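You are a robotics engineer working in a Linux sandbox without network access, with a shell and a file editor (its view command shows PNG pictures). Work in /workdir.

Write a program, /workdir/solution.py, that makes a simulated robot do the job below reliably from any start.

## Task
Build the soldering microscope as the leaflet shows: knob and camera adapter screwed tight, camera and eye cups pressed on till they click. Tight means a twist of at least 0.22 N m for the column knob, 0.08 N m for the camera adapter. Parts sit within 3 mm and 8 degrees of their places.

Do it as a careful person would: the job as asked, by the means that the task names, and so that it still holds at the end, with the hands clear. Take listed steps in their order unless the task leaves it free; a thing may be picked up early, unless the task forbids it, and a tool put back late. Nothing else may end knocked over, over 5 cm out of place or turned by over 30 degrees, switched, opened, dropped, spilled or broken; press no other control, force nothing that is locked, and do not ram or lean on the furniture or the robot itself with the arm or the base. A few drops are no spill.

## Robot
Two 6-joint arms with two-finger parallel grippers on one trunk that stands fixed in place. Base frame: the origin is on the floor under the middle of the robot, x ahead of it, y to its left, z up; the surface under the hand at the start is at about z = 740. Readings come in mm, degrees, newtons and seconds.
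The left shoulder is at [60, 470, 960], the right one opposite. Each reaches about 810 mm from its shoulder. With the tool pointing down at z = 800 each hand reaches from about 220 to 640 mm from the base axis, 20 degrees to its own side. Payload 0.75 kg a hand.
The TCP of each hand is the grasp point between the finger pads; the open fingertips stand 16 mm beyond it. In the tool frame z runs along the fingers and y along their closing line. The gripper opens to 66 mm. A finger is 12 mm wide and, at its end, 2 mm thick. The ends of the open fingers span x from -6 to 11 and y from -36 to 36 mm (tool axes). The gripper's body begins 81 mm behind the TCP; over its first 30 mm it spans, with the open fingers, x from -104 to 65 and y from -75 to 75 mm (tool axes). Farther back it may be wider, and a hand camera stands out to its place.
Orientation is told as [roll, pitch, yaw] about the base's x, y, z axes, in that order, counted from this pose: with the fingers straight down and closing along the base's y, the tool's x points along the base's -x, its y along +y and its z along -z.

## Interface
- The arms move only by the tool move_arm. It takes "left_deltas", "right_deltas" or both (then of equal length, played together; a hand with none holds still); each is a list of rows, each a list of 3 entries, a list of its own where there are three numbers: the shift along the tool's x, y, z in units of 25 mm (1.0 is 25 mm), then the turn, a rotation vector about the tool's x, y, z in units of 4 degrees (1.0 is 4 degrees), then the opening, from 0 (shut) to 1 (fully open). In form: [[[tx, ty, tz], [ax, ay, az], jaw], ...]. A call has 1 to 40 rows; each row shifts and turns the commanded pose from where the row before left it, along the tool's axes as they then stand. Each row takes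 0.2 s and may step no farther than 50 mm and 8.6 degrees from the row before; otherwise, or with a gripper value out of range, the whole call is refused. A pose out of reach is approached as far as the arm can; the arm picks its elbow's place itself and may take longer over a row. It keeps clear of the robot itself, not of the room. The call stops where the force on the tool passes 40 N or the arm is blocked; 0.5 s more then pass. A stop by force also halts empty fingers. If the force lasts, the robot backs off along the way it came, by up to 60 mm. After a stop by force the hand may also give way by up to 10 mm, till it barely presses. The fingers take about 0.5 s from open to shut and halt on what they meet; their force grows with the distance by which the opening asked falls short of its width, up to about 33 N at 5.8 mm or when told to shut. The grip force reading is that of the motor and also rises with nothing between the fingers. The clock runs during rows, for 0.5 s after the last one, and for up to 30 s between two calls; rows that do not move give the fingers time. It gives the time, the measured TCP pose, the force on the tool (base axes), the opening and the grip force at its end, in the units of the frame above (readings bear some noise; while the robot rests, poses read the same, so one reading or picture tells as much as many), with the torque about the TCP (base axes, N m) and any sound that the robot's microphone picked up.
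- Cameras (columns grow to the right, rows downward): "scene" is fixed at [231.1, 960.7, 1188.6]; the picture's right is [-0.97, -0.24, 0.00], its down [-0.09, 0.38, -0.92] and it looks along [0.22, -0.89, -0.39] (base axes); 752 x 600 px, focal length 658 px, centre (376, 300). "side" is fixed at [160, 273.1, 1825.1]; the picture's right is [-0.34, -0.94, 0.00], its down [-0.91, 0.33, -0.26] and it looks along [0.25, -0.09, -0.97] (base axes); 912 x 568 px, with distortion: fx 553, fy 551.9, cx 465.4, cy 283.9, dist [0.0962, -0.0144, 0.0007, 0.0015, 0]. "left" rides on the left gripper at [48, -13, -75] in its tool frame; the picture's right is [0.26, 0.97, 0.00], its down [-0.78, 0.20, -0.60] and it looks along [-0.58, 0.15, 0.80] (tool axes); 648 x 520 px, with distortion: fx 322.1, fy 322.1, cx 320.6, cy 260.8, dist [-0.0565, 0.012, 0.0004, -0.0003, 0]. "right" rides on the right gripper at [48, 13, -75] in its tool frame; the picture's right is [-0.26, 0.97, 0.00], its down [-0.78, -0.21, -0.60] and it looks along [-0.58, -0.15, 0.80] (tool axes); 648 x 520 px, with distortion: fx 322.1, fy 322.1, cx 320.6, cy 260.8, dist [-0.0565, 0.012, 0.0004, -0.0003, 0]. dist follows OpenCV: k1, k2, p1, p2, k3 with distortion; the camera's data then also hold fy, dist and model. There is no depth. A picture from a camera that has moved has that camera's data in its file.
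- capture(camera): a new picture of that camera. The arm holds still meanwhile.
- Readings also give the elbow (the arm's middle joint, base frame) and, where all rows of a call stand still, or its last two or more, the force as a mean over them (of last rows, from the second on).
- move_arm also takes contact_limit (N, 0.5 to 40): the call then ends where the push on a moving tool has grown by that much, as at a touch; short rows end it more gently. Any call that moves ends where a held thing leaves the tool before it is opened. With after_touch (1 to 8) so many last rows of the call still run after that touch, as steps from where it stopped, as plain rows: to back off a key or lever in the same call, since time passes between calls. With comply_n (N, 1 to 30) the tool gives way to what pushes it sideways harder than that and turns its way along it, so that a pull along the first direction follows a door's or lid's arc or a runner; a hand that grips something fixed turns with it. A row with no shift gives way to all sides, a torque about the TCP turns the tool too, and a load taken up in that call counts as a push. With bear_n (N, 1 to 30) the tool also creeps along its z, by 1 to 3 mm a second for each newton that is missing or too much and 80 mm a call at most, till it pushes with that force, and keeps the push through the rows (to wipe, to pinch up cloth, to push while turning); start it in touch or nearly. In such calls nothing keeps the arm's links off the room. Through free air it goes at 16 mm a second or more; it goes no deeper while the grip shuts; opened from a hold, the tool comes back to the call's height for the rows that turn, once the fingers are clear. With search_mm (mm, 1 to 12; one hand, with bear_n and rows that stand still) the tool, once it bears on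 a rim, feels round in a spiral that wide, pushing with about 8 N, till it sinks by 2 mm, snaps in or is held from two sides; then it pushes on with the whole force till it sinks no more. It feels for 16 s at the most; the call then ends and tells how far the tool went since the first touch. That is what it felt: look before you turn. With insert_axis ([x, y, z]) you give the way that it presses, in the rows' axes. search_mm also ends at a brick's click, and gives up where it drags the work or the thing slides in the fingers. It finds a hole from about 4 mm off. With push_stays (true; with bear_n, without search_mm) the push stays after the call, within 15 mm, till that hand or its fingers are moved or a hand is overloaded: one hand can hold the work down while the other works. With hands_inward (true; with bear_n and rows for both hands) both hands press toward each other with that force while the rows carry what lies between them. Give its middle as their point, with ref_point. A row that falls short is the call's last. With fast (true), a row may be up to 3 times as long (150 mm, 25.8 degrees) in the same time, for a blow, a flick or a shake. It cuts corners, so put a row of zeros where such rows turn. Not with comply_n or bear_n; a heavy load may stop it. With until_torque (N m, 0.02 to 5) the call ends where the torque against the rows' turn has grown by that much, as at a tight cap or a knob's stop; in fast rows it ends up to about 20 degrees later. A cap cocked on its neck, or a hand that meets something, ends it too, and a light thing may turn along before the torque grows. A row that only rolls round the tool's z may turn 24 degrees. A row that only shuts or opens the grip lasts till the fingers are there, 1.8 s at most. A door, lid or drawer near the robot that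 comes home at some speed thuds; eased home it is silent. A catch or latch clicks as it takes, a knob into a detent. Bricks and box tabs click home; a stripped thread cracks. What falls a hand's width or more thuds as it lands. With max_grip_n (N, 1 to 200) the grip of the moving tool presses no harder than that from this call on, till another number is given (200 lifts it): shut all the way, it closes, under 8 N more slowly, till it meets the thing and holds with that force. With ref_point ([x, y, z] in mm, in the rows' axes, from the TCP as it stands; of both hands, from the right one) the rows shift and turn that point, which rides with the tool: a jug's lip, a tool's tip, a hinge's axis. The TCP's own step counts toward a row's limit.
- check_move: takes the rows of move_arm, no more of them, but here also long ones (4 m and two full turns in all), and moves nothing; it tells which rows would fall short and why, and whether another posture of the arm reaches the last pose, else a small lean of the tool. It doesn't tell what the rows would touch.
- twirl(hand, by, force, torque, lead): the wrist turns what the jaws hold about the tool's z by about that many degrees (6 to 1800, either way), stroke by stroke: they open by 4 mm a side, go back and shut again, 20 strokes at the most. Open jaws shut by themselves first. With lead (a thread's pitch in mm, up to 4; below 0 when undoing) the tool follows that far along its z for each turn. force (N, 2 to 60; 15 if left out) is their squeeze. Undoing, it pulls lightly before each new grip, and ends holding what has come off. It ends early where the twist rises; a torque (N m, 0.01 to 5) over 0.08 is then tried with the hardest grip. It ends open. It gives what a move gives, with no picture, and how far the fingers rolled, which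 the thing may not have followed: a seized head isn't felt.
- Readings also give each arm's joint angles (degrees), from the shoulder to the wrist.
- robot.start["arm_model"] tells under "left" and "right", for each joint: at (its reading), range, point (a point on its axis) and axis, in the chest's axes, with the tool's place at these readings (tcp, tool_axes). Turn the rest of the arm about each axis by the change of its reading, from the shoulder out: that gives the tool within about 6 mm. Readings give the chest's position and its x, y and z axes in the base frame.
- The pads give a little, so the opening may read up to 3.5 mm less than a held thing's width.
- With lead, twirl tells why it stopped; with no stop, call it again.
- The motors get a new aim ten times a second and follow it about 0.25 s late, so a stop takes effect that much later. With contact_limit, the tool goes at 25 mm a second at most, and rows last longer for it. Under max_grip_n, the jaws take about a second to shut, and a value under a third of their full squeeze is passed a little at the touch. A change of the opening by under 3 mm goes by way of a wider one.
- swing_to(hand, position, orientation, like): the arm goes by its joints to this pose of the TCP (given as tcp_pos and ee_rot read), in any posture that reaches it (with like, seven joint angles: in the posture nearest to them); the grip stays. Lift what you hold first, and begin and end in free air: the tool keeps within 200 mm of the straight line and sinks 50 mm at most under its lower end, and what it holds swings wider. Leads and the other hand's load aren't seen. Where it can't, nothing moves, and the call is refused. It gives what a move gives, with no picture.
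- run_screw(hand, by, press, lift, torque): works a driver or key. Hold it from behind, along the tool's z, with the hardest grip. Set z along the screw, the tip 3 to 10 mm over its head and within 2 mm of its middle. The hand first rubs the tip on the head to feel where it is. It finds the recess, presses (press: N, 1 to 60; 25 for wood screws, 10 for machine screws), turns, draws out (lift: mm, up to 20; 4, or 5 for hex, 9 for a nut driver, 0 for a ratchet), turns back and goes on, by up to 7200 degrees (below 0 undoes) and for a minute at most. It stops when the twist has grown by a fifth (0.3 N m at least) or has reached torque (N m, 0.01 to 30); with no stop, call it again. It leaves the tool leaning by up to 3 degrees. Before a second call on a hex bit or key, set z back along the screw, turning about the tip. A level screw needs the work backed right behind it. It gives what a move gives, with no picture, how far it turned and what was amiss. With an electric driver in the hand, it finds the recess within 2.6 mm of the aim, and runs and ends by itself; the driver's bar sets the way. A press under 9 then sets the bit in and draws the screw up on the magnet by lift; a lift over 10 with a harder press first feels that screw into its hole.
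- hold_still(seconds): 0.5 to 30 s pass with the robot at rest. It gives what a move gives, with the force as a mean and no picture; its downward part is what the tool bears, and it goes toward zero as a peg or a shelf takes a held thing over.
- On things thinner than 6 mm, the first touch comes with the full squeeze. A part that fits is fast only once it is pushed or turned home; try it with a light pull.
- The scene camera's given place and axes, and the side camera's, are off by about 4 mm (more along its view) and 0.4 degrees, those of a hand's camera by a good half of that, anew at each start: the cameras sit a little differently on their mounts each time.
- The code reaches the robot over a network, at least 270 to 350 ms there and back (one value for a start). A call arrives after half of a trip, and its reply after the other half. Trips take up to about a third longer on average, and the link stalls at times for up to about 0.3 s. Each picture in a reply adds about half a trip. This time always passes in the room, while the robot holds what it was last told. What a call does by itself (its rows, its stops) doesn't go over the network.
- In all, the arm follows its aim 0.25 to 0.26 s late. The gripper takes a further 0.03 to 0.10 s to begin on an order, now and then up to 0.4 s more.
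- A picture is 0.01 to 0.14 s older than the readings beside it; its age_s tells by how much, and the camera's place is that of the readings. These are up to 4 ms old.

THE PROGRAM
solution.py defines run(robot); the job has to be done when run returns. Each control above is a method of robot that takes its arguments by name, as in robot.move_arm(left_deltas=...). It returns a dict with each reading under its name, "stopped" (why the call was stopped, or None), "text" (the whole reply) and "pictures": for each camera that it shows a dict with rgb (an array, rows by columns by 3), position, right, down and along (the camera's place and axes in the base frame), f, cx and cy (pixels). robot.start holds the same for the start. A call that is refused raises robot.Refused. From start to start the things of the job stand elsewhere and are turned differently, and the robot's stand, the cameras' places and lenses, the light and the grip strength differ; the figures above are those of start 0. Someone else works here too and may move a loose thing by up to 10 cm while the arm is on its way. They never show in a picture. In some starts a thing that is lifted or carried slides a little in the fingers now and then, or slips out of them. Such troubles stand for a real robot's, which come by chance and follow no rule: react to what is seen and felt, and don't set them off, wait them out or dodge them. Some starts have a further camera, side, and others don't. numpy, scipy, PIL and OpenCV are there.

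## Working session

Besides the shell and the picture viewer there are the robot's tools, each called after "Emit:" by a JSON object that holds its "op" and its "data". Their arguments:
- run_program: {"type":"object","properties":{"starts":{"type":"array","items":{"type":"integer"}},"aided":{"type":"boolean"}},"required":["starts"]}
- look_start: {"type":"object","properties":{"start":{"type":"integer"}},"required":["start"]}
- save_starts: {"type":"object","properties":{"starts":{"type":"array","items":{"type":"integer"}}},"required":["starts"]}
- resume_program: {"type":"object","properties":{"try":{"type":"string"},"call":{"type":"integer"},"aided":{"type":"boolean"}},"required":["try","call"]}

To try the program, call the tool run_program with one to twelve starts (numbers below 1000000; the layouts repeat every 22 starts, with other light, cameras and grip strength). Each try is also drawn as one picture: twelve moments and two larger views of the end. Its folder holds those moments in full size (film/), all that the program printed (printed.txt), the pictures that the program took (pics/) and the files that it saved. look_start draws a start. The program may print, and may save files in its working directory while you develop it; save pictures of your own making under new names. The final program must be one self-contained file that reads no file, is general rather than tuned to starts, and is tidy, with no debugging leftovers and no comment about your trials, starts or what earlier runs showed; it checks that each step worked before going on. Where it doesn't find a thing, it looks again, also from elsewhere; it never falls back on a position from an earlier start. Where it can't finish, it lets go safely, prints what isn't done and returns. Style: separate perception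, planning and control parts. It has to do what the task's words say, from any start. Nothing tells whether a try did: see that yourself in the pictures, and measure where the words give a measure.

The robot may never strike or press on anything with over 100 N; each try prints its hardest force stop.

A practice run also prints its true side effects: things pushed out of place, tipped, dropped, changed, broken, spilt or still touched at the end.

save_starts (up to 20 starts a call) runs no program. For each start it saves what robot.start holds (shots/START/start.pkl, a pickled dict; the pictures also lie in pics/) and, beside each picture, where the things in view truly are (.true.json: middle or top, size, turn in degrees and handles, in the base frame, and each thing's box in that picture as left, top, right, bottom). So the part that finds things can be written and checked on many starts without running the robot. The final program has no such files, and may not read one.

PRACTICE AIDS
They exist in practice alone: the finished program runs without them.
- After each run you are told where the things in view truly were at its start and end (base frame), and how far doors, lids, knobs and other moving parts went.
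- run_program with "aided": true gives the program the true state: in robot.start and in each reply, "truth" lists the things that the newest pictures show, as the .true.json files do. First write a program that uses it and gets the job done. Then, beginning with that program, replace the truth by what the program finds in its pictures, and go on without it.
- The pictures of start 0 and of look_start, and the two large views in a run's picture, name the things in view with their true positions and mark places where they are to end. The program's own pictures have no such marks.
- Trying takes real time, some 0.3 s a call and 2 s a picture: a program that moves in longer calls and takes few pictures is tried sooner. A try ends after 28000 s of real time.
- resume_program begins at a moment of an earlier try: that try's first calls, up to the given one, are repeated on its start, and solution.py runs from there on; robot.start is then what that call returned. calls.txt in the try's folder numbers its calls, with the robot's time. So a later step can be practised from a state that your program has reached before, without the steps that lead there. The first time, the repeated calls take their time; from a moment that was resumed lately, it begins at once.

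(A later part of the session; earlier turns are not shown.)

```bash
cd /workdir; cat src/f_grasps.py
```

```text
# ======================================================================================
# Planning: where the parts belong, how to grip them, and which hand takes them there
# ======================================================================================


class Step:
    """One step of the leaflet: a kind of part and its seat, in the frame of the part that bears it or of the stand.

    The part meets its mate `travel` above the seat; the fingers may let go `drop` above it. A part with a thread
    of some `pitch` is tight at some `twist` (N m).
    """

    def __init__(self, kind, seat, travel, on=None, drop=0.0, pitch=0.0, twist=0.0, clicks=False):
        self.kind, self.seat, self.travel, self.on = kind, seat, travel, on
        self.drop, self.pitch, self.twist, self.clicks = drop, pitch, twist, clicks
        self.mouth, self.thing = kind.mouth, None

    def bearer(self, world):
        return world.stand if self.on is None else self.on.thing

    def goal(self, world):
        return (world.stand.pose if self.on is None else self.on.frame(world)) @ self.seat

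    def swing(self, world):
        """The turn about its mouth that would set the seated part straight."""
        return yaw_of(inverse(self.thing.pose) @ self.goal(world))

    def way_out(self, world, thing, spare):
        """The shift that takes a part off this mate, or else just up, with some room to spare."""
        seat = self.goal(world) @ pose(self.mouth)
        mouth = apply(inverse(seat), apply(thing.pose, self.mouth if thing.pose[2, 2] > 0 else 2 * thing.kind.middle))
        if norm(mouth[:2]) < 6 and -5 < mouth[2] < self.travel + 5:
            return seat[:3, 2] * (self.travel - mouth[2] + spare)
        return 2 * spare * UP

    def frame(self, world):
        """Pose of the seated part; a round one is given the turn of its seat."""
        goal, actual = self.goal(world), self.thing.pose
        if not self.kind.is_round:
            return actual
        return pose(actual[:3, 3], swing(goal[:3, 2], actual[:3, 2]) @ goal[:3, :3])


def leaflet_steps():
    def on_column(z):
        return pose((COLUMN_X, 0, z))

    sides = (-1, 1)
    light = Step(RING_LIGHT, pose((0, 0, 119.4)), 92.8)
    holder = Step(FOCUS_ARM, pose((0, 0, 165.4)), 46.8)
    zoom = Step(ZOOM, pose((0, 0, -14.8)), 32.2, holder)
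    head = Step(HEAD, pose((0, 0, 69.8)), 8.2, zoom)
    adapter = Step(ADAPTER, pose((12, 0, 31.6)), 5.2, head, pitch=1.0, twist=0.08)
    eyepieces = [Step(EYEPIECE, pose((-16.7, 33 * side, 31.6), rot_y(-30)) @ pose((0, 0, 7.1)), 22, head) for side in sides]
    return [Step(PLATE, pose((0, 0, 22.7)), 4.5, drop=2.5),
            *(Step(CLIP, pose((42, 34 * side, BASE_TOP)), 8) for side in sides),
            *(Step(LAMP, pose((0, 69 * side, BASE_TOP), rot_z(-90 * side)), 14) for side in sides),
            light, Step(LENS, pose((0, 0, 5.5)), 10, light), Step(SLEEVE, on_column(143.4), 68.8), holder,
            Step(WASHER, on_column(209.4), 2.8, drop=3.0), Step(KNOB, on_column(213.4), 5.3, pitch=1.25, twist=0.22),
            zoom, head, adapter, Step(CAMERA, pose((0, 0, 32.1)), 5.8, adapter, clicks=True), *eyepieces,
            *(Step(CUP, pose((0, 0, 43.8)), 5.4, eyepiece, clicks=True) for eyepiece in eyepieces)]


ALL_ROUND = range(0, 360, 15)
PAD = np.array([(x, 0, z) for x in np.arange(-8.5, 13) for z in np.arange(-3.5, 17)
                if -1.6 - 0.35 * (16.5 - z) < x < 8.4 + 0.2 * (17.5 - z)])
FINGERTIP = FINGER_SKIN[FINGER_SKIN[:, 2] > -2]
FINGER_SHANK = FINGER_SKIN[FINGER_SKIN[:, 2] <= -2]


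def patch(width, span, tips, frame=None, turns=(0,), cost=0.0, from_below=False, slack=14.0):
    """Grips across a surface that spans a range of heights along the z of a frame: (tool pose, width, opening, contact, cost).

    The fingers lean by any angle and reach down to one of the heights `tips`. They have the surface amid their
    pads or, at some cost, near their ends.
    """
    frames = [pose() if frame is None else frame]
    frames += [frames[0] @ pose(UP * sum(span), rot_x(180))] * from_below
    grips = []
    for lean, roll, tip in itertools.product(range(0, 91, 10), (0, 180), tips):
        axes = rot_y(-lean) @ TOOL_DOWN @ rot_z(roll)
        lowest = min(axes[2] @ TIP_FRONT, axes[2] @ TIP_BACK)
        heights, before = PAD @ axes[2] - lowest + tip, -99.0
        for start, shallow in ((-4, 0.0), (10, 0.8), (14, 2.0)):
            touching = PAD[(heights > span[0]) & (heights < span[1]) & (PAD[:, 2] > start)]
            if len(touching) > 8 and touching.mean(0) @ axes[0] > before + 2:
                before = touching.mean(0) @ axes[0]
                tool = pose((-before, 0, tip - lowest), axes)
                grips += [(base @ pose(rotation=rot_z(turn)) @ tool, width, min(width + slack, FULL_OPENING), touching.mean(0),
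                           cost + shallow + 6 / math.sqrt(len(touching)))
                          for base, turn in itertools.product(frames, turns)]
    return grips


def patches(kind):
    along, across = (0, 180), (90, 270)
    if kind is HEAD:
        grips = [patch(58, (9, 32), (11, 17), pose((0, y, 0)), across) for y in (-36, -18, 0, 18, 36)]
        grips += [patch(29.6, (6, 29), (10, 15), pose((-16.7, y, 31.6), rot_y(-30)), ALL_ROUND, 2.0) for y in (-33, 33)]
    elif kind is RING_LIGHT:
        grips = [patch(27.4, (1, 11.7), (2.5,), pose((x, 0, 0)), along) for x in (61, 70)]
        grips += [patch(39.6, (0, 24), (13,), pose(kind.mouth), ALL_ROUND, 0.5)]
        grips += [patch(18.1, (1, 15.4), (5, 9), pose(rot_z(turn) @ (0, 33, 0), rot_z(turn)), along, 3.0, slack=10.0)
                  for turn in (0, -20, -40, 180, 200, 220)]
    elif kind is FOCUS_ARM:
        grips = [patch(37.4, (8, 23), (14.5,), pose((63.2, 0, 21.6), rot_y(-47)), along, slack=8.0)]
    elif kind is LAMP:
        grips = [patch(25.6, (0, 15.5), (3,), None, ALL_ROUND, from_below=True),
                 patch(17.6, (16, 40), (18,), None, ALL_ROUND, 0.3, from_below=True)]
    else:
        grips = [patch(*{PLATE: (56, (0, 9), (2.5, 3.5), None, across),
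                         CLIP: (15.8, (9.7, 15.5), (8, 10.5), None, ALL_ROUND),
                         LENS: (55.6, (10.3, 19), (8, 12)),
                         SLEEVE: (35.6, (0, 22), (3, 8, 13)),
                         WASHER: (37.4, (-0.5, 4.5), (1,)),
                         KNOB: (39.6, (10, 22), (7, 11, 14)),
                         ZOOM: (57.8, (32.2, 69.6), (36, 45, 54)),
                         ADAPTER: (31.3, (0, 31.5), (7, 14, 20)),
                         CAMERA: (44, (8.5, 32), (8, 14, 19)),
                         EYEPIECE: (29.7, (22, 43.8), (21, 26, 30)),
                         CUP: (34, (0, 13), (1.5, 3, 7))}[kind], from_below=not kind.reversible)]
    return sum(grips, [])


def room_of(field, tools, opening):
    """How much of the wanted clearance the hand has in each of some poses: little at its tips, more behind."""
    body, room = np.r_[BODY_SKIN, WRIST_SKIN], np.full(len(tools), 1.0)
    stages = ((field.coarse, body[::9]), (field.fine, both_fingers(FINGERTIP, opening)),
              (field.coarse, both_fingers(FINGER_SHANK, opening)), (field.coarse, body))
    for measure, points in stages:
        alive = room > LEAST_ROOM
        room[alive] = np.minimum(room[alive], least(measure, tools[alive], points, np.minimum(5.2 - 0.16 * points[:, 2], 18)))
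    return room


LEAST_ROOM, GRIP_TWIST = 0.25, 37.0


class Grips:
    """Tool poses in a part's frame, each with the fingers' opening, the width and the place on the pads that they meet, and a cost.

    The part's weight twists a grip about its closing line by the share of `levers` that is upright.
    """

    def __init__(self, poses, openings, widths=0.0, contacts=0.0, costs=0.0, levers=0.0):
        self.poses = poses
        self.openings, self.widths, self.costs = (np.broadcast_to(values, len(poses)) for values in (openings, widths, costs))
        self.contacts, self.levers = (np.broadcast_to(values, (len(poses), 3)) for values in (contacts, levers))

    def __len__(self):
        return len(self.poses)

    def levers_of(self, point):
        """For each grip, what gives the torque about its closing line of a force at a point of the part."""
        middles = np.einsum("nij,nj->ni", self.poses[:, :3, :3], self.contacts) + self.poses[:, :3, 3]
        return np.cross(self.poses[:, :3, 1], point - middles)


@functools.cache
def grips_of(kind):
    """The ways to hold a kind of part in which the hand gets round it."""
    poses, widths, openings, contacts, costs = (np.array(column) for column in zip(*patches(kind)))
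    field = Field(kind.skin.min(0) - 24, kind.skin.max(0) + 24, 2.0).plus(kind.solid)
    keep = least(field.coarse, poses, BODY_SKIN) > 8
    for width, opening in np.unique(np.c_[widths, openings], axis=0):
        for back, gap in ((0, width + 5), *((back, opening) for back in (0, 10, 20, 32, 45))):
            chosen = keep & (widths == width)
            keep[chosen] = least(field.fine, poses[chosen], both_fingers(FINGER_SKIN, gap) - back * UP) > (2.5 if gap > width + 12 else 0.5)
    grips = Grips(poses[keep], openings[keep], widths[keep], contacts[keep], costs[keep])
    grips.levers = kind.weight / GRIP_TWIST * grips.levers_of(kind.centre)
    return grips


# Places on the parts that can swing on their seats, and the ways to push there to turn them anticlockwise.
POKES = {RING_LIGHT: [((0, 42, 8), (0, -1, 0))], FOCUS_ARM: [((0, 36.9, 9), (0, -1, 0))],
         HEAD: [((29, 36, 20), (-1, 0, 0)), ((-29, -36, 15), (1, 0, 0))]}


def pokes_at(point, way):
    """Poses of shut fingers whose foremost corner, along a way, is at a point."""
    axes = np.array([rot_z(turn) @ rot_y(-lean) @ TOOL_DOWN @ rot_z(roll)
                     for turn, lean, roll in itertools.product(range(0, 360, 20), range(20, 91, 10), range(0, 360, 45))])
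    ends = both_fingers(np.array([TIP_FRONT, TIP_BACK]) + (0, 1.4, 0), 0) @ axes.transpose(0, 2, 1)
    poses = np.array([pose(point - end[(end @ way).argmax()], turn) for end, turn in zip(ends, axes)])
    return Grips(poses, 0.0, costs=3 * (1 - axes[:, :, 2] @ way))


def likenesses(kind, where):
    """The turns, in a part's own frame, after which it looks the same; a round one's first has its y level."""
    start = math.degrees(math.atan2(where[2, 1], where[2, 0])) if kind.is_round else 0.0
    turns = [pose(rotation=rot_z(start + turn)) for turn in np.arange(0, 360, kind.period or 15)]
    flips = [pose(), pose(2 * kind.middle * UP, rot_x(180))][:1 + kind.reversible]
    return np.array([turn @ flip for flip in flips for turn in turns])


class Site:
    """A pose of a part, with the cost of each grip of each hand there, and the likeness with which it is least.

    The fingers may let go short of it by `leeway`.
    """

    def __init__(self, kind, where, cost=0.0, leeway=0 * UP):
        self.pose, self.cost, self.leeway, self.likenesses = where, cost, leeway, likenesses(kind, where)
        self.costs, self.choice = None, None


class Move:
    """One carry: a hand takes a part, with the tool at `grip` in its frame, lifts it and brings it to the pose `goal`."""

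    def __init__(self, thing, grips, source, site, choice, lift, is_final):
        taken, left = source.likenesses[source.choice[choice]], site.likenesses[site.choice[choice]]
        self.thing, self.hand, self.index, self.lift, self.is_final = thing, HANDS[choice[0]], choice[1], lift, is_final
        self.grip, self.goal = taken @ grips.poses[self.index], site.pose @ left @ inverse(taken)
        self.width, self.opening, self.contact = grips.widths[self.index], grips.openings[self.index], grips.contacts[self.index]


class Bench:
    """The free ground round the stand, on a grid in the mat's frame."""

    CELL = 8.0

    def __init__(self, world, without):
        self.mat = world.mat.pose
        x, y = np.meshgrid(np.arange(BENCH_X[0] + 6, 200, self.CELL), np.arange(-BENCH_Y + 25, BENCH_Y - 25, self.CELL), indexing="ij")
        self.spots = np.stack([x, y, ground_height(x, y)], -1)
        places = apply(self.mat, self.spots + 5 * UP)
        others = [t.solid for t in world.things() if t not in (*without, world.mat)] + world.clutter
        self.room = Solid.union(others).distance(places.reshape(-1, 3), 50.0).reshape(x.shape).astype(np.float32)
        self.room[(self.spots[..., 2] == BASE_TOP) | (cv2.morphologyEx(self.spots[..., 2], cv2.MORPH_GRADIENT, np.ones((3, 3))) > 0)] = 0
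        left, right = (np.linalg.norm((places - shoulder(hand))[..., :2], axis=-1) for hand in HANDS)
        self.zones = np.maximum(left, right) / 50, np.abs(left - 470) / 120, np.abs(right - 470) / 120
        self.middle = places.reshape(-1, 3)[self.zones[0].argmin()] + (70, 0, 0)

    def places(self, kind, axes, counts):
        """Poses of a part, turned by `axes`, on level ground: so many within reach of both hands, of the left and of the right."""
        skin = (kind.skin - kind.middle) @ axes.T
        half = math.ceil(kind.radius / self.CELL)
        footprint = np.zeros((2 * half + 1,) * 2, np.uint8)
        cv2.fillConvexPoly(footprint, cv2.convexHull(np.rint(skin[:, 1::-1] / self.CELL + half).astype(np.int32)), 1)
        room = cv2.erode(self.room, footprint, borderValue=0)
        for zone, count in zip(self.zones, counts):
            costs = np.where(room > 9, zone - room / 22, np.inf)
            for _ in range(count):
                if np.isfinite(costs.min()):
                    spot = self.spots.reshape(-1, 3)[costs.argmin()]
                    costs[np.linalg.norm(self.spots - spot, axis=-1) < 45] = np.inf
                    yield self.mat @ pose(spot - skin[:, 2].min() * UP - axes @ kind.middle, axes)


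class Planner:
    """Finds the carries that take a part to its seat, if need be by way of free places on the bench."""

    REGRASP, GOOD_ENOUGH, TOLERABLE = 3.0, 4.0, 11.0
    LIFTS = (0 * UP, 50 * UP)

    def __init__(self, world, calibrations, thing, ignored=(), further=()):
        self.world, self.calibrations, self.thing, self.kind = world, calibrations, thing, thing.kind
        self.grips, self.without = grips_of(thing.kind), [thing, *ignored]
        self.field = world.field(self.without, further)

    def bench(self):
        return Bench(self.world, self.without)

    @property
    def other_rests(self):
        """Besides upright, the rests that are most like how the part lies, and on a side rather than upside down."""
        rests = [] if self.kind.reversible else self.kind.rests[1:]
        return sorted(rests, key=lambda rest: norm(rest[2] - self.thing.pose[2, :3]) + 3 * abs(rest[2, 2]))[:2]

    def rate(self, site, rises=LIFTS, wanted=True, strokes=False):
        """Rates the grips at a site; the part also has to be in reach when shifted by each of `rises`."""
        grips, frames = self.grips, site.pose @ site.likenesses
        twists = np.abs(frames[:, 2, :3] @ grips.levers.T) * (not self.thing.seated)
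        wanted = wanted & (twists.min(0) < 1)
        tools, twists = frames[:, None] @ grips.poses[wanted], twists[:, wanted]
        openings = np.broadcast_to(grips.openings[wanted], twists.shape)
        costs = np.full((len(HANDS),) + twists.shape, np.inf)
        for index, hand in enumerate(HANDS):
            wrists = tools[..., :3, 3] - WRIST_TO_TCP * tools[..., :3, 2]
            chosen = (twists < 1) & (wrists[..., 2] > TABLE_Z + 70) & (np.linalg.norm(wrists - shoulder(hand), axis=-1) < 625)
            if chosen.any():
                poses = np.array([tools[chosen] + pose(rise) - pose() for rise in rises] + [tools[chosen] @ pose(-40 * UP)])
                postures = self.calibrations[hand].rough_joints(poses)
                twisted = (np.ptp(np.nan_to_num(postures), axis=0).max(-1) > 50) | (strokes & (np.abs(postures[0, :, 5]) > 140))
                costs[index, chosen] = awkwardness(postures).max(0) + 2 * twists[chosen] ** 2 + np.where(twisted, np.inf, 0)
        for opening in np.unique(grips.openings):
            chosen = np.isfinite(costs).any(0) & (openings == opening)
            room = room_of(self.field, tools[chosen] + pose(site.leeway) - pose(), opening)
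            costs[:, chosen] += np.where(room > LEAST_ROOM, 5 * (1 - room) ** 2, np.inf)
        if strokes:
            ahead = np.maximum.accumulate([np.roll(costs, k, 1) for k in range(8)])
            costs = np.min([ahead[k] + 14 / k - 2 for k in range(2, 8)], 0)
        site.costs, site.choice = np.full((len(HANDS), len(grips)), np.inf), np.zeros((len(HANDS), len(grips)), int)
        site.costs[:, wanted], site.choice[:, wanted] = costs.min(1) + grips.costs[wanted] / 2, costs.argmin(1)
        return site

    def source(self, lift):
        """The site where the part is; grips like those that have failed cost more."""
        source = self.rate(Site(self.kind, self.thing.pose), (0 * UP, lift))
        for failed in self.thing.shunned:
            alike = (self.grips.poses[:, :3, :3] * self.grips.poses[failed.index, :3, :3]).sum((1, 2)) - 3
            source.costs[HANDS.index(failed.hand)] += 2.5 * np.exp(6 * alike)
        return source

    def stops(self, rests, wanted=True, leeway=0.0):
        """Rated sites where the part can be set down."""
        sites = []
        for rest in rests:
            alike = self.kind.is_round and abs(rest[2, 2]) > 0.99
            for yaw in range(0, 1 if alike else int(self.kind.period or 360), 30):
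                sites += [self.rate(Site(self.kind, place, self.REGRASP + 2 * (rest[2, 2] < 0.99), leeway * UP), wanted=wanted)
                          for place in self.bench.places(self.kind, rot_z(yaw) @ rest, (7, 3, 3) if alike else (3, 1, 1))]
        return sites

    def best_carry(self, source, options, lift, target=None):
        """The least cost and its carry, given sites with the cost of each grip from there on; no carry if it is infinite."""
        cost, site, costs = min((((source.costs + costs).min(), site, costs) for site, costs in options),
                                key=lambda option: option[0], default=(np.inf, None, None))
        if np.isinf(cost):
            return cost, None
        choice = np.unravel_index((source.costs + costs).argmin(), source.costs.shape)
        return cost, Move(self.thing, self.grips, source, site, choice, lift, site is target)

    def plan(self, step):
        """The cost of the best way to the seat of a step, and its first carry."""
        seat, lift = step.goal(self.world), step.way_out(self.world, self.thing, 25.0)
        source, target = self.source(lift), Site(self.kind, seat, leeway=step.drop * seat[:3, 2])
        self.rate(target, (0 * UP, (step.travel + 25) * seat[:3, 2]), strokes=step.pitch > 0)
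        target.costs += (self.grips.levers_of(step.mouth)[:, 2] / 35) ** 2
        usable = np.isfinite(np.minimum(source.costs, target.costs)).any(0)
        options, onward, upright = [(target, target.costs)], target.costs, self.kind.rests[:1]
        for rests, wanted, rounds, enough in ((upright, usable, 1, self.GOOD_ENOUGH), (upright + self.other_rests, True, 3, self.TOLERABLE)):
            if (source.costs + onward).min() > enough and np.isfinite(source.costs.min() + target.costs.min()):
                stops = self.stops(rests, wanted)
                for _ in range(rounds):
                    options += [(site, site.costs + site.cost + (site.costs + onward).min()) for site in stops]
                    onward = np.min([costs for _, costs in options], 0)
        return self.best_carry(source, options, lift, target)

    def make_way(self, step):
        """A carry that takes a loose part out of the way, where that opens a way to the seat; else None."""
        points = np.array([self.thing.middle, self.bench.middle, step.goal(self.world)[:3, 3]])
        others = [t for t in self.world.loose() if t is not self.thing]
        others.sort(key=lambda t: t.solid.distance(points, 999).min())
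        for count in range(1, min(len(others), 8) + 1):
            if Planner(self.world, self.calibrations, self.thing, others[:count]).plan(step)[1] is not None:
                moves = (Planner(self.world, self.calibrations, t).set_aside(points) for t in others[count - 1::-1])
                return next(filter(None, moves), None)
        return None

    def set_aside(self, points):
        """A carry to a place well away from some points, best on the side of the hand that is nearer the stand."""
        source = self.source(self.LIFTS[1])
        far = np.array([[norm(self.world.stand.middle - shoulder(hand)) / 100] for hand in HANDS])
        stops = self.stops(self.kind.rests[:1] + self.other_rests[:1], np.isfinite(source.costs).any(0))
        options = [(site, site.costs + site.cost + far) for site in stops if np.linalg.norm(points - site.pose[:3, 3], axis=1).min() > 150]
        return self.best_carry(source, options, self.LIFTS[1])[1]

    def put_away(self, hand, place, opening):
        """A pose on the bench at which a hand can leave the part, which it holds at a place in its tool frame."""
        self.grips = Grips(inverse(place)[None], opening)
        sites, hand = self.stops(self.kind.rests[:1] + self.other_rests, leeway=5.0), HANDS.index(hand)
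        site = min(sites, key=lambda site: site.cost + site.costs[hand, 0], default=None)
        if site is None or np.isinf(site.costs[hand, 0]):
            raise Setback(f"there is no room to put the {self.kind.name} down")
        return site.pose @ site.likenesses[site.choice[hand, 0]]

    def in_place(self, hands, strokes=False):
        """The best grip, by one of some hands, of the part where it is seated; None if there is none."""
        site = self.rate(Site(self.kind, self.thing.pose), (0 * UP,), strokes=strokes)
        return self.best_carry(site, [(site, [[0 if hand in hands else np.inf] for hand in HANDS])], 0 * UP)[1]

    def poke(self, turn):
        """The best pose of shut fingers to turn the seated part one way, with the way back as its lift; None if there is none."""
        self.field, options = self.field.plus(self.thing.solid), []
        for point, way in np.array(POKES[self.kind]) * [1, np.sign(turn), 1]:
            self.grips, away = pokes_at(point, way), -self.thing.pose[:3, :3] @ way
            site = self.rate(Site(self.kind, self.thing.pose, leeway=4 * away), (0 * UP, 35 * away))
            options.append(self.best_carry(site, [(site, 0.0)], away))
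        return min(options, key=lambda option: option[0])[1]
```

```bash
cd /workdir; cat src/c_vision.py
```

```text
# ======================================================================================
# Perception: pictures, edges and pose fitting
# ======================================================================================


def sample(image, uv):
    """Bilinear values of an image at pixel places of any shape."""
    flat = np.asarray(uv, np.float32).reshape(-1, 2)
    padded = np.concatenate([flat, np.zeros((-len(flat) % 256, 2), np.float32)]).reshape(-1, 256, 2)
    values = cv2.remap(image, padded, None, cv2.INTER_LINEAR, borderMode=cv2.BORDER_REPLICATE)
    return values.reshape(-1, *image.shape[2:])[:len(flat)].reshape(uv.shape[:-1] + image.shape[2:]).astype(np.float32)


class View:
    """A picture with its lens, its camera's pose and the convex bodies that block its sight."""

    def __init__(self, picture):
        self.image = np.ascontiguousarray(picture["rgb"], np.uint8)
        self.focal = np.array([picture["f"], picture.get("fy") or picture["f"]], float)
        self.centre = np.array([picture["cx"], picture["cy"]], float)
        self.dist = np.array(picture["dist"] if picture.get("dist") is not None else np.zeros(5), float)
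        u, _, vt = np.linalg.svd(np.array([picture["right"], picture["down"], picture["along"]], float).T)
        self.pose = pose(picture["position"], u @ vt)
        self.size = np.array(self.image.shape[1::-1])
        self.cov = spread(4.0, 0.4)
        self.blockers = []
        self.gain = np.ones(3)

    @property
    def eye(self):
        return self.pose[:3, 3]

    def nudge(self, twist):
        self.pose = nudged(self.pose, twist)

    def project(self, points):
        p = (np.asarray(points, float) - self.eye) @ self.pose[:3, :3]
        flat = np.clip(p[..., :2] / np.maximum(p[..., 2:], 1.0), -2, 2)
        x, y = flat[..., 0], flat[..., 1]
        k1, k2, p1, p2 = self.dist[:4]
        r2 = x * x + y * y
        grow = 1 + k1 * np.minimum(r2, 2.5) + k2 * np.minimum(r2, 2.5) ** 2
        uv = np.stack([x * grow + 2 * p1 * x * y + p2 * (r2 + 2 * x * x),
                       y * grow + p1 * (r2 + 2 * y * y) + 2 * p2 * x * y], -1) * self.focal + self.centre
        return np.where(p[..., 2:] > 10, uv, -1e4)

    def rays(self, uv):
        lens = np.array([[self.focal[0], 0, self.centre[0]], [0, self.focal[1], self.centre[1]], [0, 0, 1]])
        flat = cv2.undistortPoints(np.asarray(uv, float).reshape(-1, 1, 2), lens, self.dist).reshape(-1, 2)
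        return unit(np.c_[flat, np.ones(len(flat))]) @ self.pose[:3, :3].T

    def on_level(self, uv, z):
        rays = self.rays(uv)
        return self.eye + rays * ((z - self.eye[2]) / np.minimum(rays[:, 2:], -1e-3))

    def inside(self, uv, margin=4):
        return ((uv > margin) & (uv < self.size - 1 - margin)).all(-1)

    def pixel_size(self, point):
        """Millimetres that a pixel spans at a point."""
        return max(float((point - self.eye) @ self.pose[:3, 2]), 20.0) / self.focal[0]

    def blocked_depth(self, rays):
        """Depth at which each ray enters one of the blocking bodies, given as planes in the camera's frame."""
        depth, rays = np.full(len(rays), np.inf), (rays @ self.pose[:3, :3]).T.astype(np.float32)
        for planes in self.blockers:
            slope = planes[:, :3].astype(np.float32) @ rays + np.float32(1e-9)
            t = -planes[:, 3:].astype(np.float32) / slope
            enter, leave = (t * (slope < 0)).max(0), np.where(slope > 0, t, np.float32(1e9)).min(0)
            depth = np.where((enter < leave) & (enter > 0), np.minimum(depth, enter), depth)
        return depth

    def shade(self, scene, rays):
        """Expected depth, piece, normal and colour along rays; mirrors and the unknown are NaN."""
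        depth, piece, normal = scene.cast(self.eye, rays)
        on_top = np.einsum("ni,ni->n", normal, scene.frames[piece, :3, 2]) > 0.9
        colour = np.where(on_top[:, None], scene.tops[piece], scene.sides[piece])
        colour = colour * (0.64 + 0.36 * np.clip(normal[:, 2:], -0.5, 1)) * self.gain
        colour[piece < 0] = np.nan
        return depth, piece, normal, colour


class Edges:
    """Points on the visible edges of a solid in a view, with the contrast expected across them."""

    def __init__(self, view, solid, others, step=4.0, limit=260):
        sizes = np.linalg.norm(solid.frames[:, :3, 3] - view.eye, axis=1) / view.focal[0]
        piece, place, tangent = solid.outline(view.eye, np.maximum(step * sizes, 1.0))
        points = solid.points_at(piece, place)
        uv = view.project(points)
        keep = np.nonzero(view.inside(uv))[0]
        piece, place, points, uv = piece[keep], place[keep], points[keep], uv[keep]
        contour = ~solid.is_box[piece] & (tangent[keep, 2] == 1)
        tangent = np.einsum("nij,nj->ni", solid.frames[piece, :3, :3], tangent[keep])
        sight = points - view.eye
        depth = np.linalg.norm(sight, axis=1)
        across = np.cross(unit(sight), tangent)
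        clear = np.linalg.norm(across, axis=1) > 0.2
        across = unit(across)
        pixel = (depth / view.focal[0])[:, None]
        behind = pose(0.8 * unit(solid.frames[:, :3, 3].mean(0) - view.eye))
        scene = Solid.union([solid, Solid.union(others).placed(behind)])
        rays = unit(np.concatenate([sight + across * pixel * k for k in (-0.1, 0.1, -1.6, 1.6)]))
        hit, which, normal, colour = (a.reshape(4, len(points), *a.shape[1:]) for a in view.shade(scene, rays))
        own = (which[:2] >= 0) & (which[:2] < len(solid)) & (hit[:2] < depth + 4 * np.sqrt(pixel[:, 0]))
        jump = np.abs(np.minimum(hit[0], 1e5) - np.minimum(hit[1], 1e5)) > 1.5
        crease = np.einsum("ni,ni->n", normal[0], normal[1]) < 0.8
        painted = np.nan_to_num(np.abs(colour[0] - colour[1]).sum(1)) > 30
        painted |= np.isnan(colour[0, :, 0]) != np.isnan(colour[1, :, 0])
        in_sight = (hit[:2] > depth - 1.2) | (contour & (which[:2] == piece))
        clear &= own.any(0) & in_sight.all(0) & (jump | crease | painted)
        clear &= hit[2:].min(0) > depth - 25
        for k in (-3.0, 3.0):
            clear &= view.blocked_depth(unit(sight + across * pixel * k)) > depth + 1.0
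        contrast = colour[3] - colour[2]
        clear &= ~(np.linalg.norm(contrast, axis=1) < 7)
        keep = np.nonzero(clear)[0]
        keep = keep[np.unique(np.round(uv[keep] / 1.5), axis=0, return_index=True)[1]]
        keep = np.sort(keep)[np.linspace(0, len(keep) - 1, min(limit, len(keep))).astype(int)]
        self.piece, self.place = piece[keep], place[keep]
        self.set_points(view, points[keep], tangent[keep], across[keep], np.nan_to_num(contrast[keep]))

    def set_points(self, view, points, tangent, across, contrast):
        self.points, self.uv, self.contrast = points, view.project(points), contrast
        self.sure = np.linalg.norm(contrast, axis=1) > 55
        self.normal = unit(view.project(points + 0.2 * tangent) - self.uv)[:, ::-1] * [1, -1]
        self.normal *= np.sign((self.normal * (view.project(points + 0.2 * across) - self.uv)).sum(1))[:, None]

    def __len__(self):
        return len(self.points)

    def response(self, gradient):
        """How well gradients (points, places, colour) answer to the expected contrast."""
        length = np.linalg.norm(gradient, axis=2)
        along = np.einsum("npc,nc->np", gradient, unit(self.contrast))
        return np.where(self.sure[:, None], np.maximum(1.5 * along - 0.5 * length, 0), 0.8 * length)

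    def match(self, view, reach):
        """Offset (pixels) along each normal of the best edge in reach, its weight, and its brighter side."""
        steps = np.arange(-math.ceil(reach) - 2, math.ceil(reach) + 2.1, 0.5)
        line = self.uv[:, None] + self.normal[:, None] * steps[:, None]
        run = (self.normal[:, ::-1] * [1, -1])[:, None]
        profile = sum(sample(view.image, line + k * run) for k in (-1, 0, 1)) / 3
        gradient = profile[:, 3:] - profile[:, :-3]
        steps = (steps[3:] + steps[:-3]) / 2
        response = self.response(gradient)
        middle = response[:, 1:-1]
        peak = (middle >= response[:, :-2]) & (middle > response[:, 2:])
        strength = middle / (middle + 14.0)
        score = peak * strength ** 2 * np.exp(-0.5 * (steps[1:-1] / reach) ** 2)
        rows, best = np.arange(len(self)), score.argmax(1)
        before, top, after = (response[rows, best + k] for k in range(3))
        offset = steps[best + 1] + 0.25 * (before - after) / np.minimum(before - 2 * top + after, -1e-6)
        weight = np.where((score[rows, best] > 0) & (top > 5), strength[rows, best], 0.0)
        return offset, weight, np.sign(gradient[rows, best + 1].sum(1))

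    def best_shift(self, view, reach, rolls=(0.0,)):
        """Score, shift of the picture (pixels) and roll about the edges' middle that match best."""
        step = max(1.0, reach / 14)
        image = cv2.GaussianBlur(view.image, (0, 0), 0.6 * step)
        axis = np.arange(-reach, reach + 0.1, step)
        shifts = np.stack(np.meshgrid(axis, axis), -1).reshape(-1, 2)
        middle, best = self.uv.mean(0), (-1.0, shifts[0], 0.0)
        for roll in rolls:
            turn = rot_z(roll)[:2, :2]
            places = ((self.uv - middle) @ turn.T + middle)[:, None] + shifts
            across = (self.normal @ turn.T * step)[:, None]
            response = self.response(sample(image, places + across) - sample(image, places - across))
            score = (response / (response + 35.0) * view.inside(places, 1)).mean(0)
            score *= 1 - 0.12 * (shifts ** 2).sum(1) / reach ** 2
            best = max(best, (score.max(), shifts[score.argmax()], roll), key=lambda entry: entry[0])
        return best

    def gradient(self, view):
        """Change of each point's place across its edge (pixels) with its place in space."""
        moved = view.project(self.points[:, None] + 0.05 * np.eye(3))
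        return np.einsum("nkc,nc->nk", moved - self.uv[:, None], self.normal) / 0.05


def twist_rows(gradient, points, origin):
    """Change of the edges' places with a twist about origin."""
    return np.c_[gradient, np.radians(np.cross(points - origin, gradient))]


class JoinedEdges(Edges):
    """An even choice of points from several sets of edges."""

    def __init__(self, sets, limit=220):
        total = sum(len(edges) for edges in sets)
        keep = np.linspace(0, total - 1, min(limit, total)).astype(int)
        for name in ("points", "uv", "normal", "contrast", "sure"):
            setattr(self, name, np.concatenate([getattr(edges, name) for edges in sets])[keep])


class FingerEdges(Edges):
    """The straight contours of the hand's own fingers, for a view whose pose is in the tool frame."""

    def __init__(self, view, opening):
        lines = ((TIP_FRONT, TIP_BACK, np.linspace(0.2, 0.8, 8)), (TIP_BACK, BACK_EDGE, np.linspace(0.04, 1, 30)),
                 (TIP_FRONT, FRONT_EDGE, np.linspace(0.05, 0.9, 24)))
        points = both_fingers(np.concatenate([a + np.outer(run, b - a) for a, b, run in lines]), opening)
        tangent = both_fingers(np.concatenate([np.tile(unit(b - a), (len(run), 1)) for a, b, run in lines]), 0)
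        inside = both_fingers(np.tile([4.0, 2.0, 5.0], (len(points) // 2, 1)), opening)
        self.set_points(view, points, tangent, unit(points - inside), np.full(points.shape, 100.0))


def robust_step(rows, offsets, weights, scales, information, pull):
    """Least squares that discounts far offsets, with a prior given as information and its pull."""
    step = np.zeros(len(pull))
    for share in (1.0, 0.7, 0.5):
        weighted = rows * (weights / (1 + ((offsets - rows @ step) / (share * scales)) ** 2) ** 2)[:, None]
        total = information + rows.T @ weighted
        step = np.linalg.solve(total, pull + weighted.T @ offsets)
    return step, total


def fit_mount(hand, sights):
    """Pose of a hand's camera in the tool frame, from (view, opening) pairs that show its fingers."""
    mount, information = nominal_mount(hand), np.linalg.inv(spread(2.5, 0.25))
    for reach in (0, 12, 8, 5, 3, 2, 2):
        blocks = []
        for view, opening in sights:
            kept, view.pose = view.pose, mount
            edges = FingerEdges(view, opening)
            if reach:
                offset, weight, _ = edges.match(view, reach)
            else:
                offset, weight = edges.normal @ edges.best_shift(view, 26)[1], 0.01
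            rows = -twist_rows(edges.gradient(view), edges.points, view.eye)
            blocks.append((rows, offset, weight * view.inside(edges.uv)))
            view.pose = kept
        pull = information @ twist_between(mount, nominal_mount(hand))
        rows, offsets, weights = (np.concatenate(column) for column in zip(*blocks))
        mount = nudged(mount, robust_step(rows, offsets, weights, reach or 60, information, pull)[0])
    return mount


class Fit:
    """Adjusts cameras and uncertain things till the things' edges lie on those of the pictures.

    A carried thing rides with the first view's camera, and a seated thing with what bears it.
    """

    def __init__(self, views, things, world, carried=None):
        self.views, self.things, self.world, self.carried = views, things, world, carried
        self.movers = [m for m in list(views) + list(things) if m.cov is not None]
        count = 6 * len(self.movers)
        self.prior, self.moved = np.eye(count + len(views)) / 0.2 ** 2, np.zeros(count + len(views))
        for mover in self.movers:
            self.prior[self.slot(mover), self.slot(mover)] = np.linalg.inv(mover.cov)
        self.cov = np.linalg.inv(self.prior)
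        self.tallies = []

    def slot(self, mover):
        index = 6 * self.movers.index(mover)
        return slice(index, index + 6)

    def cov_of(self, mover):
        return self.cov[self.slot(mover), self.slot(mover)]

    def sightings(self):
        """For each thing in each view: its edges and their change with the unknowns."""
        found = []
        for thing in self.things:
            solid, others = thing.solid, self.world.solids(without=[thing])
            for view in self.views:
                if view.inside(view.project(apply(thing.pose, thing.kind.skin[::5]))).any():
                    edges = Edges(view, solid, others)
                    if len(edges) > 8:
                        gradient, rows = edges.gradient(view), np.zeros((len(edges), len(self.moved)))
                        if view.cov is not None:
                            rows[:, self.slot(view)] = -twist_rows(gradient, edges.points, view.eye)
                        if thing is self.carried:
                            rows[:, self.slot(self.views[0])] += twist_rows(gradient, edges.points, self.views[0].eye)
                        for mover in thing.stack:
                            if mover in self.movers:
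                                rows[:, self.slot(mover)] = twist_rows(gradient, edges.points, mover.middle)
                        found.append((view, thing, edges, rows))
        return found

    def doubt(self, rows):
        """How far (pixels) edges may lie from where they are expected."""
        return 3.5 * math.sqrt(np.einsum("ni,ij,nj->n", rows, self.cov, rows).mean())

    def solve(self, blocks):
        rows, offsets, weights, scales = (np.concatenate([np.broadcast_to(b[k], b[0].shape[:1 + (k == 0)]) for b in blocks])
                                          for k in range(4))
        step, information = robust_step(rows, offsets, weights, scales, self.prior, -self.prior @ self.moved)
        self.cov = np.linalg.inv(information)
        self.moved[:6 * len(self.movers)] += step[:6 * len(self.movers)]
        for mover in reversed(self.movers):
            before = mover.pose
            mover.nudge(step[self.slot(mover)])
            if self.carried is not None and mover is self.views[0]:
                self.carried.pose = mover.pose @ inverse(before) @ self.carried.pose
        return step

    def shift_roughly(self, groups):
        """Moves each group of sightings of one view as a whole to where it matches best."""
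        blocks = []
        for group in groups:
            view, rows = group[0][0], np.concatenate([entry[3] for entry in group])
            reach = min(self.doubt(rows), 60.0)
            if reach > 4:
                rolls = np.arange(-6, 6.1, 2) if reach > 25 and group[0][1].cov is None else (0.0,)
                chosen = JoinedEdges([entry[2] for entry in group])
                _, shift, roll = chosen.best_shift(view, reach, rolls)
                edges = JoinedEdges([entry[2] for entry in group], len(rows))
                motion = (edges.uv - chosen.uv.mean(0)) @ (rot_z(roll)[:2, :2].T - np.eye(2)) + shift
                blocks.append((rows, (edges.normal * motion).sum(1), 4 / len(rows) / max(1.5, reach / 12) ** 2, 1e3))
        if blocks:
            self.solve(blocks)
        return bool(blocks)

    def run(self, rough=True):
        found = self.sightings()
        if rough:
            groups = [[s for s in found if s[0] is view and s[1].cov is None] for view in self.views]
            if self.shift_roughly([group for group in groups if group]):
                found = self.sightings()
            if self.shift_roughly([[s] for s in found if s[1].cov is not None]):
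                found = self.sightings()
        reaches = {(view, thing): min(self.doubt(rows) + 1, 12.0) for view, thing, _, rows in found}
        for round_ in range(7):
            if not found:
                break
            blocks = []
            for view, thing, edges, rows in found:
                reach = max(reaches.get((view, thing), 2.0) * 0.65 ** round_, 2.0)
                offset, weight, brighter = edges.match(view, reach)
                rows[:, 6 * len(self.movers) + self.views.index(view)] = -brighter
                noise = math.hypot(0.5, 0.12 / view.pixel_size(thing.middle))
                blocks.append((rows, offset, weight * min(1.0, 70 / len(edges)) / noise ** 2, reach))
            step = self.solve(blocks)
            change = max(np.abs(block[0] @ step).mean() for block in blocks)
            if round_ == 6 or (round_ > 0 and change < 0.35 and max(block[3] for block in blocks) < 3):
                self.judge(found, blocks, step)
                break
            found = self.sightings()
        return self

    def judge(self, found, blocks, step):
        for (view, thing, _, _), (rows, offset, weight, _) in zip(found, blocks):
            close = np.abs(offset - rows @ step) < max(1.0, 0.45 / view.pixel_size(thing.middle))
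            self.tallies.append((view, thing, (close & (weight > 0)).sum(), len(offset)))

    def tally(self, things, views=None):
        """How many edge points of some things were found in some views, and how many were expected."""
        counts = [entry[2:] for entry in self.tallies if entry[1] in things and entry[0] in (views or self.views)]
        return np.sum(counts + [(0, 0)], 0)

    def support(self, thing, views=None):
        """The share of a thing's edge points that were found."""
        found, expected = self.tally([thing], views)
        return found / max(expected, 1)

    def misses(self, thing, views=None, share=0.35):
        """Whether a thing should show well in the views, but does not."""
        found, expected = self.tally([thing], views)
        return expected > 25 and found < share * expected


def best_place(thing, places, cov, views, world):
    """Fits a thing from each of some poses and leaves it at the best; returns the support that it has there."""
    kept, trials = [(view, view.pose) for view in views], []
    for place in places:
        thing.pose, thing.cov = place, cov
        found, expected = Fit(views, [thing], world).run().tally([thing])
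        trials.append((found / (expected + 10), thing.pose))
        for view, where in kept:
            view.pose = where
    support, thing.pose = max(trials, key=lambda trial: trial[0])
    return support


class Hold:
    """A thing between the fingers: its pose in the tool frame as last seen, and as it came to rest there."""

    FIRM, SLIPPED = spread((0.9, 0.4, 0.9), (0.8, 1.5, 0.8)), spread((4, 0.6, 4), (2.5, 5, 2.5))

    def __init__(self, thing, place, contact):
        self.thing, self.place, self.rest, self.contact = thing, place, place, contact

    def ready(self, tool):
        """Readies the thing for a fit in which it has not slipped."""
        self.thing.pose = tool @ self.rest
        self.thing.cov = moved_cov(self.FIRM, tool @ pose(self.contact), self.thing.middle)

    def has_slipped(self, fit, mount):
        """Whether a slide, or a turn about the closing line, explains the views of a fit clearly better."""
        thing, views = self.thing, fit.views
        kept = [(mover, mover.pose, mover.cov) for mover in (thing, *views)]
        found, expected = fit.tally([thing])
        least_support = best = found / (expected + 4) + 0.1
        tool = views[0].pose @ inverse(mount)
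        grip = tool @ pose(self.contact)
        for pivot in (0, 9, -9, 18, -18, 28, -28, 40, -40):
            if best > (0.88 if pivot == 0 else 0.72):
                break
            for view, where, _ in kept[1:]:
                view.pose, view.cov = where, fit.cov_of(view)
            thing.pose = turned_about(tool @ self.place, grip[:3, 3], rot_vec(pivot * grip[:3, 1]))
            thing.cov = moved_cov(self.SLIPPED, grip, thing.middle)
            found, expected = Fit(views, [thing], fit.world, thing).run().tally([thing])
            if found / (expected + 4) > max(best, 0.55):
                best, self.rest = found / (expected + 4), mount @ inverse(views[0].pose) @ thing.pose
        for mover, where, cov in kept:
            mover.pose, mover.cov = where, cov
        if best > least_support:
            note("SLIP", f"{least_support - 0.1:.2f} {best:.2f}", twist_between(self.place @ pose(thing.kind.middle), self.rest @ pose(thing.kind.middle)))
        return best > least_support

    def take_in(self, fit, mount):
        if fit.support(self.thing) > 0.4:
            self.place = mount @ inverse(fit.views[0].pose) @ self.thing.pose


class Calibration:
    """Running estimate of how an arm's true tool pose differs from the one that its motors read.

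    The unknowns: shift and tilt of the arm's foot, an offset for each joint, the sag of four joints under
    the arm's weight, an offset of the tool, and a rest that holds only near the latest picture.
    """

    DEVIATIONS = np.r_[12, 12, 5, 0.15, 0.15, 1.2, 1.2, 1.2, 2.5, 2.5, 2.5, 1, 1, 0.7, 0.7, [0.3] * 3, [0.15] * 3,
                       [0.5] * 3, [0.12] * 3]
    SHIFT, TILT, OFFSET, SAG, TOOL, REST = (slice(a, b) for a, b in ((0, 3), (3, 5), (5, 11), (11, 15), (15, 21), (21, 27)))

    def __init__(self, hand):
        self.hand, self.mount, self.is_mounted = hand, nominal_mount(hand), False
        self.value, self.cov = np.zeros(len(self.DEVIATIONS)), np.diag(self.DEVIATIONS ** 2)
        self.latest = pose()

    def loads(self, q):
        """Gravity's torque on the joints that sag, each as a share of its greatest."""
        T, points, axes = chain(self.hand, q)
        hand, elbow = T[..., :3, :] @ (-10, 0, -115, 1), points[..., 2, :]
        fore = (elbow + points[..., 3, :]) / 2
        levers = np.stack([(hand + fore + elbow) / 3, (hand + fore) / 2, hand, hand], -2) - points[..., 1:5, :]
        return (axes[..., 1:5, 1] * levers[..., 0] - axes[..., 1:5, 0] * levers[..., 1]) / [480, 270, 85, 85]

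    def nearness(self, T):
        gap = twist_between(self.latest, T)
        return math.exp(-(norm(gap[:3]) / 200) ** 2 - (norm(gap[3:]) / 30) ** 2)

    def foot(self):
        root = shoulder(self.hand)
        return shifted(turned_about(pose(), root, rot_vec(np.r_[self.value[self.TILT], 0])), self.value[self.SHIFT])

    def true_joints(self, q):
        q = q + self.value[self.OFFSET]
        q[..., 1:5] += self.value[self.SAG] * self.loads(q)
        return q

    def tool(self, q):
        """True tool pose at the joint readings q."""
        T = self.foot() @ forward(self.hand, self.true_joints(q)) @ nudged(pose(), self.value[self.TOOL])
        return nudged(T, self.value[self.REST] * self.nearness(T))

    def joints(self, T):
        """Joint readings at which the tool truly has the pose T; None if it is out of reach."""
        T = nudged(T, -self.value[self.REST] * self.nearness(T))
        q = joints_for(self.hand, inverse(self.foot()) @ T @ inverse(nudged(pose(), self.value[self.TOOL])))
        if np.isnan(q).any():
            return None
        q[1:5] -= self.value[self.SAG] * self.loads(q)
        return q - self.value[self.OFFSET]

    def rough_joints(self, poses):
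        """The same for many poses, to a degree or so; NaN where they are out of reach."""
        return joints_for(self.hand, inverse(self.foot()) @ poses) - self.value[self.OFFSET]

    def bodies(self, postures):
        """True tool poses, to a millimetre or so, and points on the arm's links, for many postures."""
        tools, joints, axes = chain(self.hand, self.true_joints(postures))
        return self.foot() @ tools, link_skin(joints + self.value[self.SHIFT], axes)

    def place(self, view, q):
        """Gives a picture taken at q its camera's expected pose, and returns how that depends on the unknowns."""
        share, rest = self.nearness(self.tool(q)), self.REST
        self.latest = self.tool(q)
        self.value[rest] *= share
        self.cov[rest] *= share
        self.cov[:, rest] *= share
        self.cov[rest, rest] += np.diag(self.DEVIATIONS[rest] ** 2) * (1.01 - share ** 2)
        T = self.tool(q)
        view.pose = T @ self.mount
        _, points, axes = chain(self.hand, self.true_joints(q))

        def shifts(directions):
            return np.c_[directions, 0 * directions]

        def turns(directions, through):
            return np.c_[np.radians(np.cross(directions, view.eye - through)), directions]

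        joints, own, base = turns(axes, points), T[:3, :3].T, np.eye(3)
        change = np.r_[shifts(base), turns(base[:2], points[0]), joints, joints[1:5] * self.loads(q)[:, None],
                       shifts(own), turns(own, T[:3, 3]), shifts(base), turns(base, T[:3, 3])].T
        view.cov = change @ self.cov @ change.T
        return change

    def learn(self, change, twist, prior, posterior):
        """Takes in that a fit moved the camera by a twist and narrowed its covariance."""
        gain = self.cov @ change.T @ np.linalg.inv(prior)
        self.value += gain @ twist
        self.cov -= gain @ (prior - posterior) @ gain.T
```

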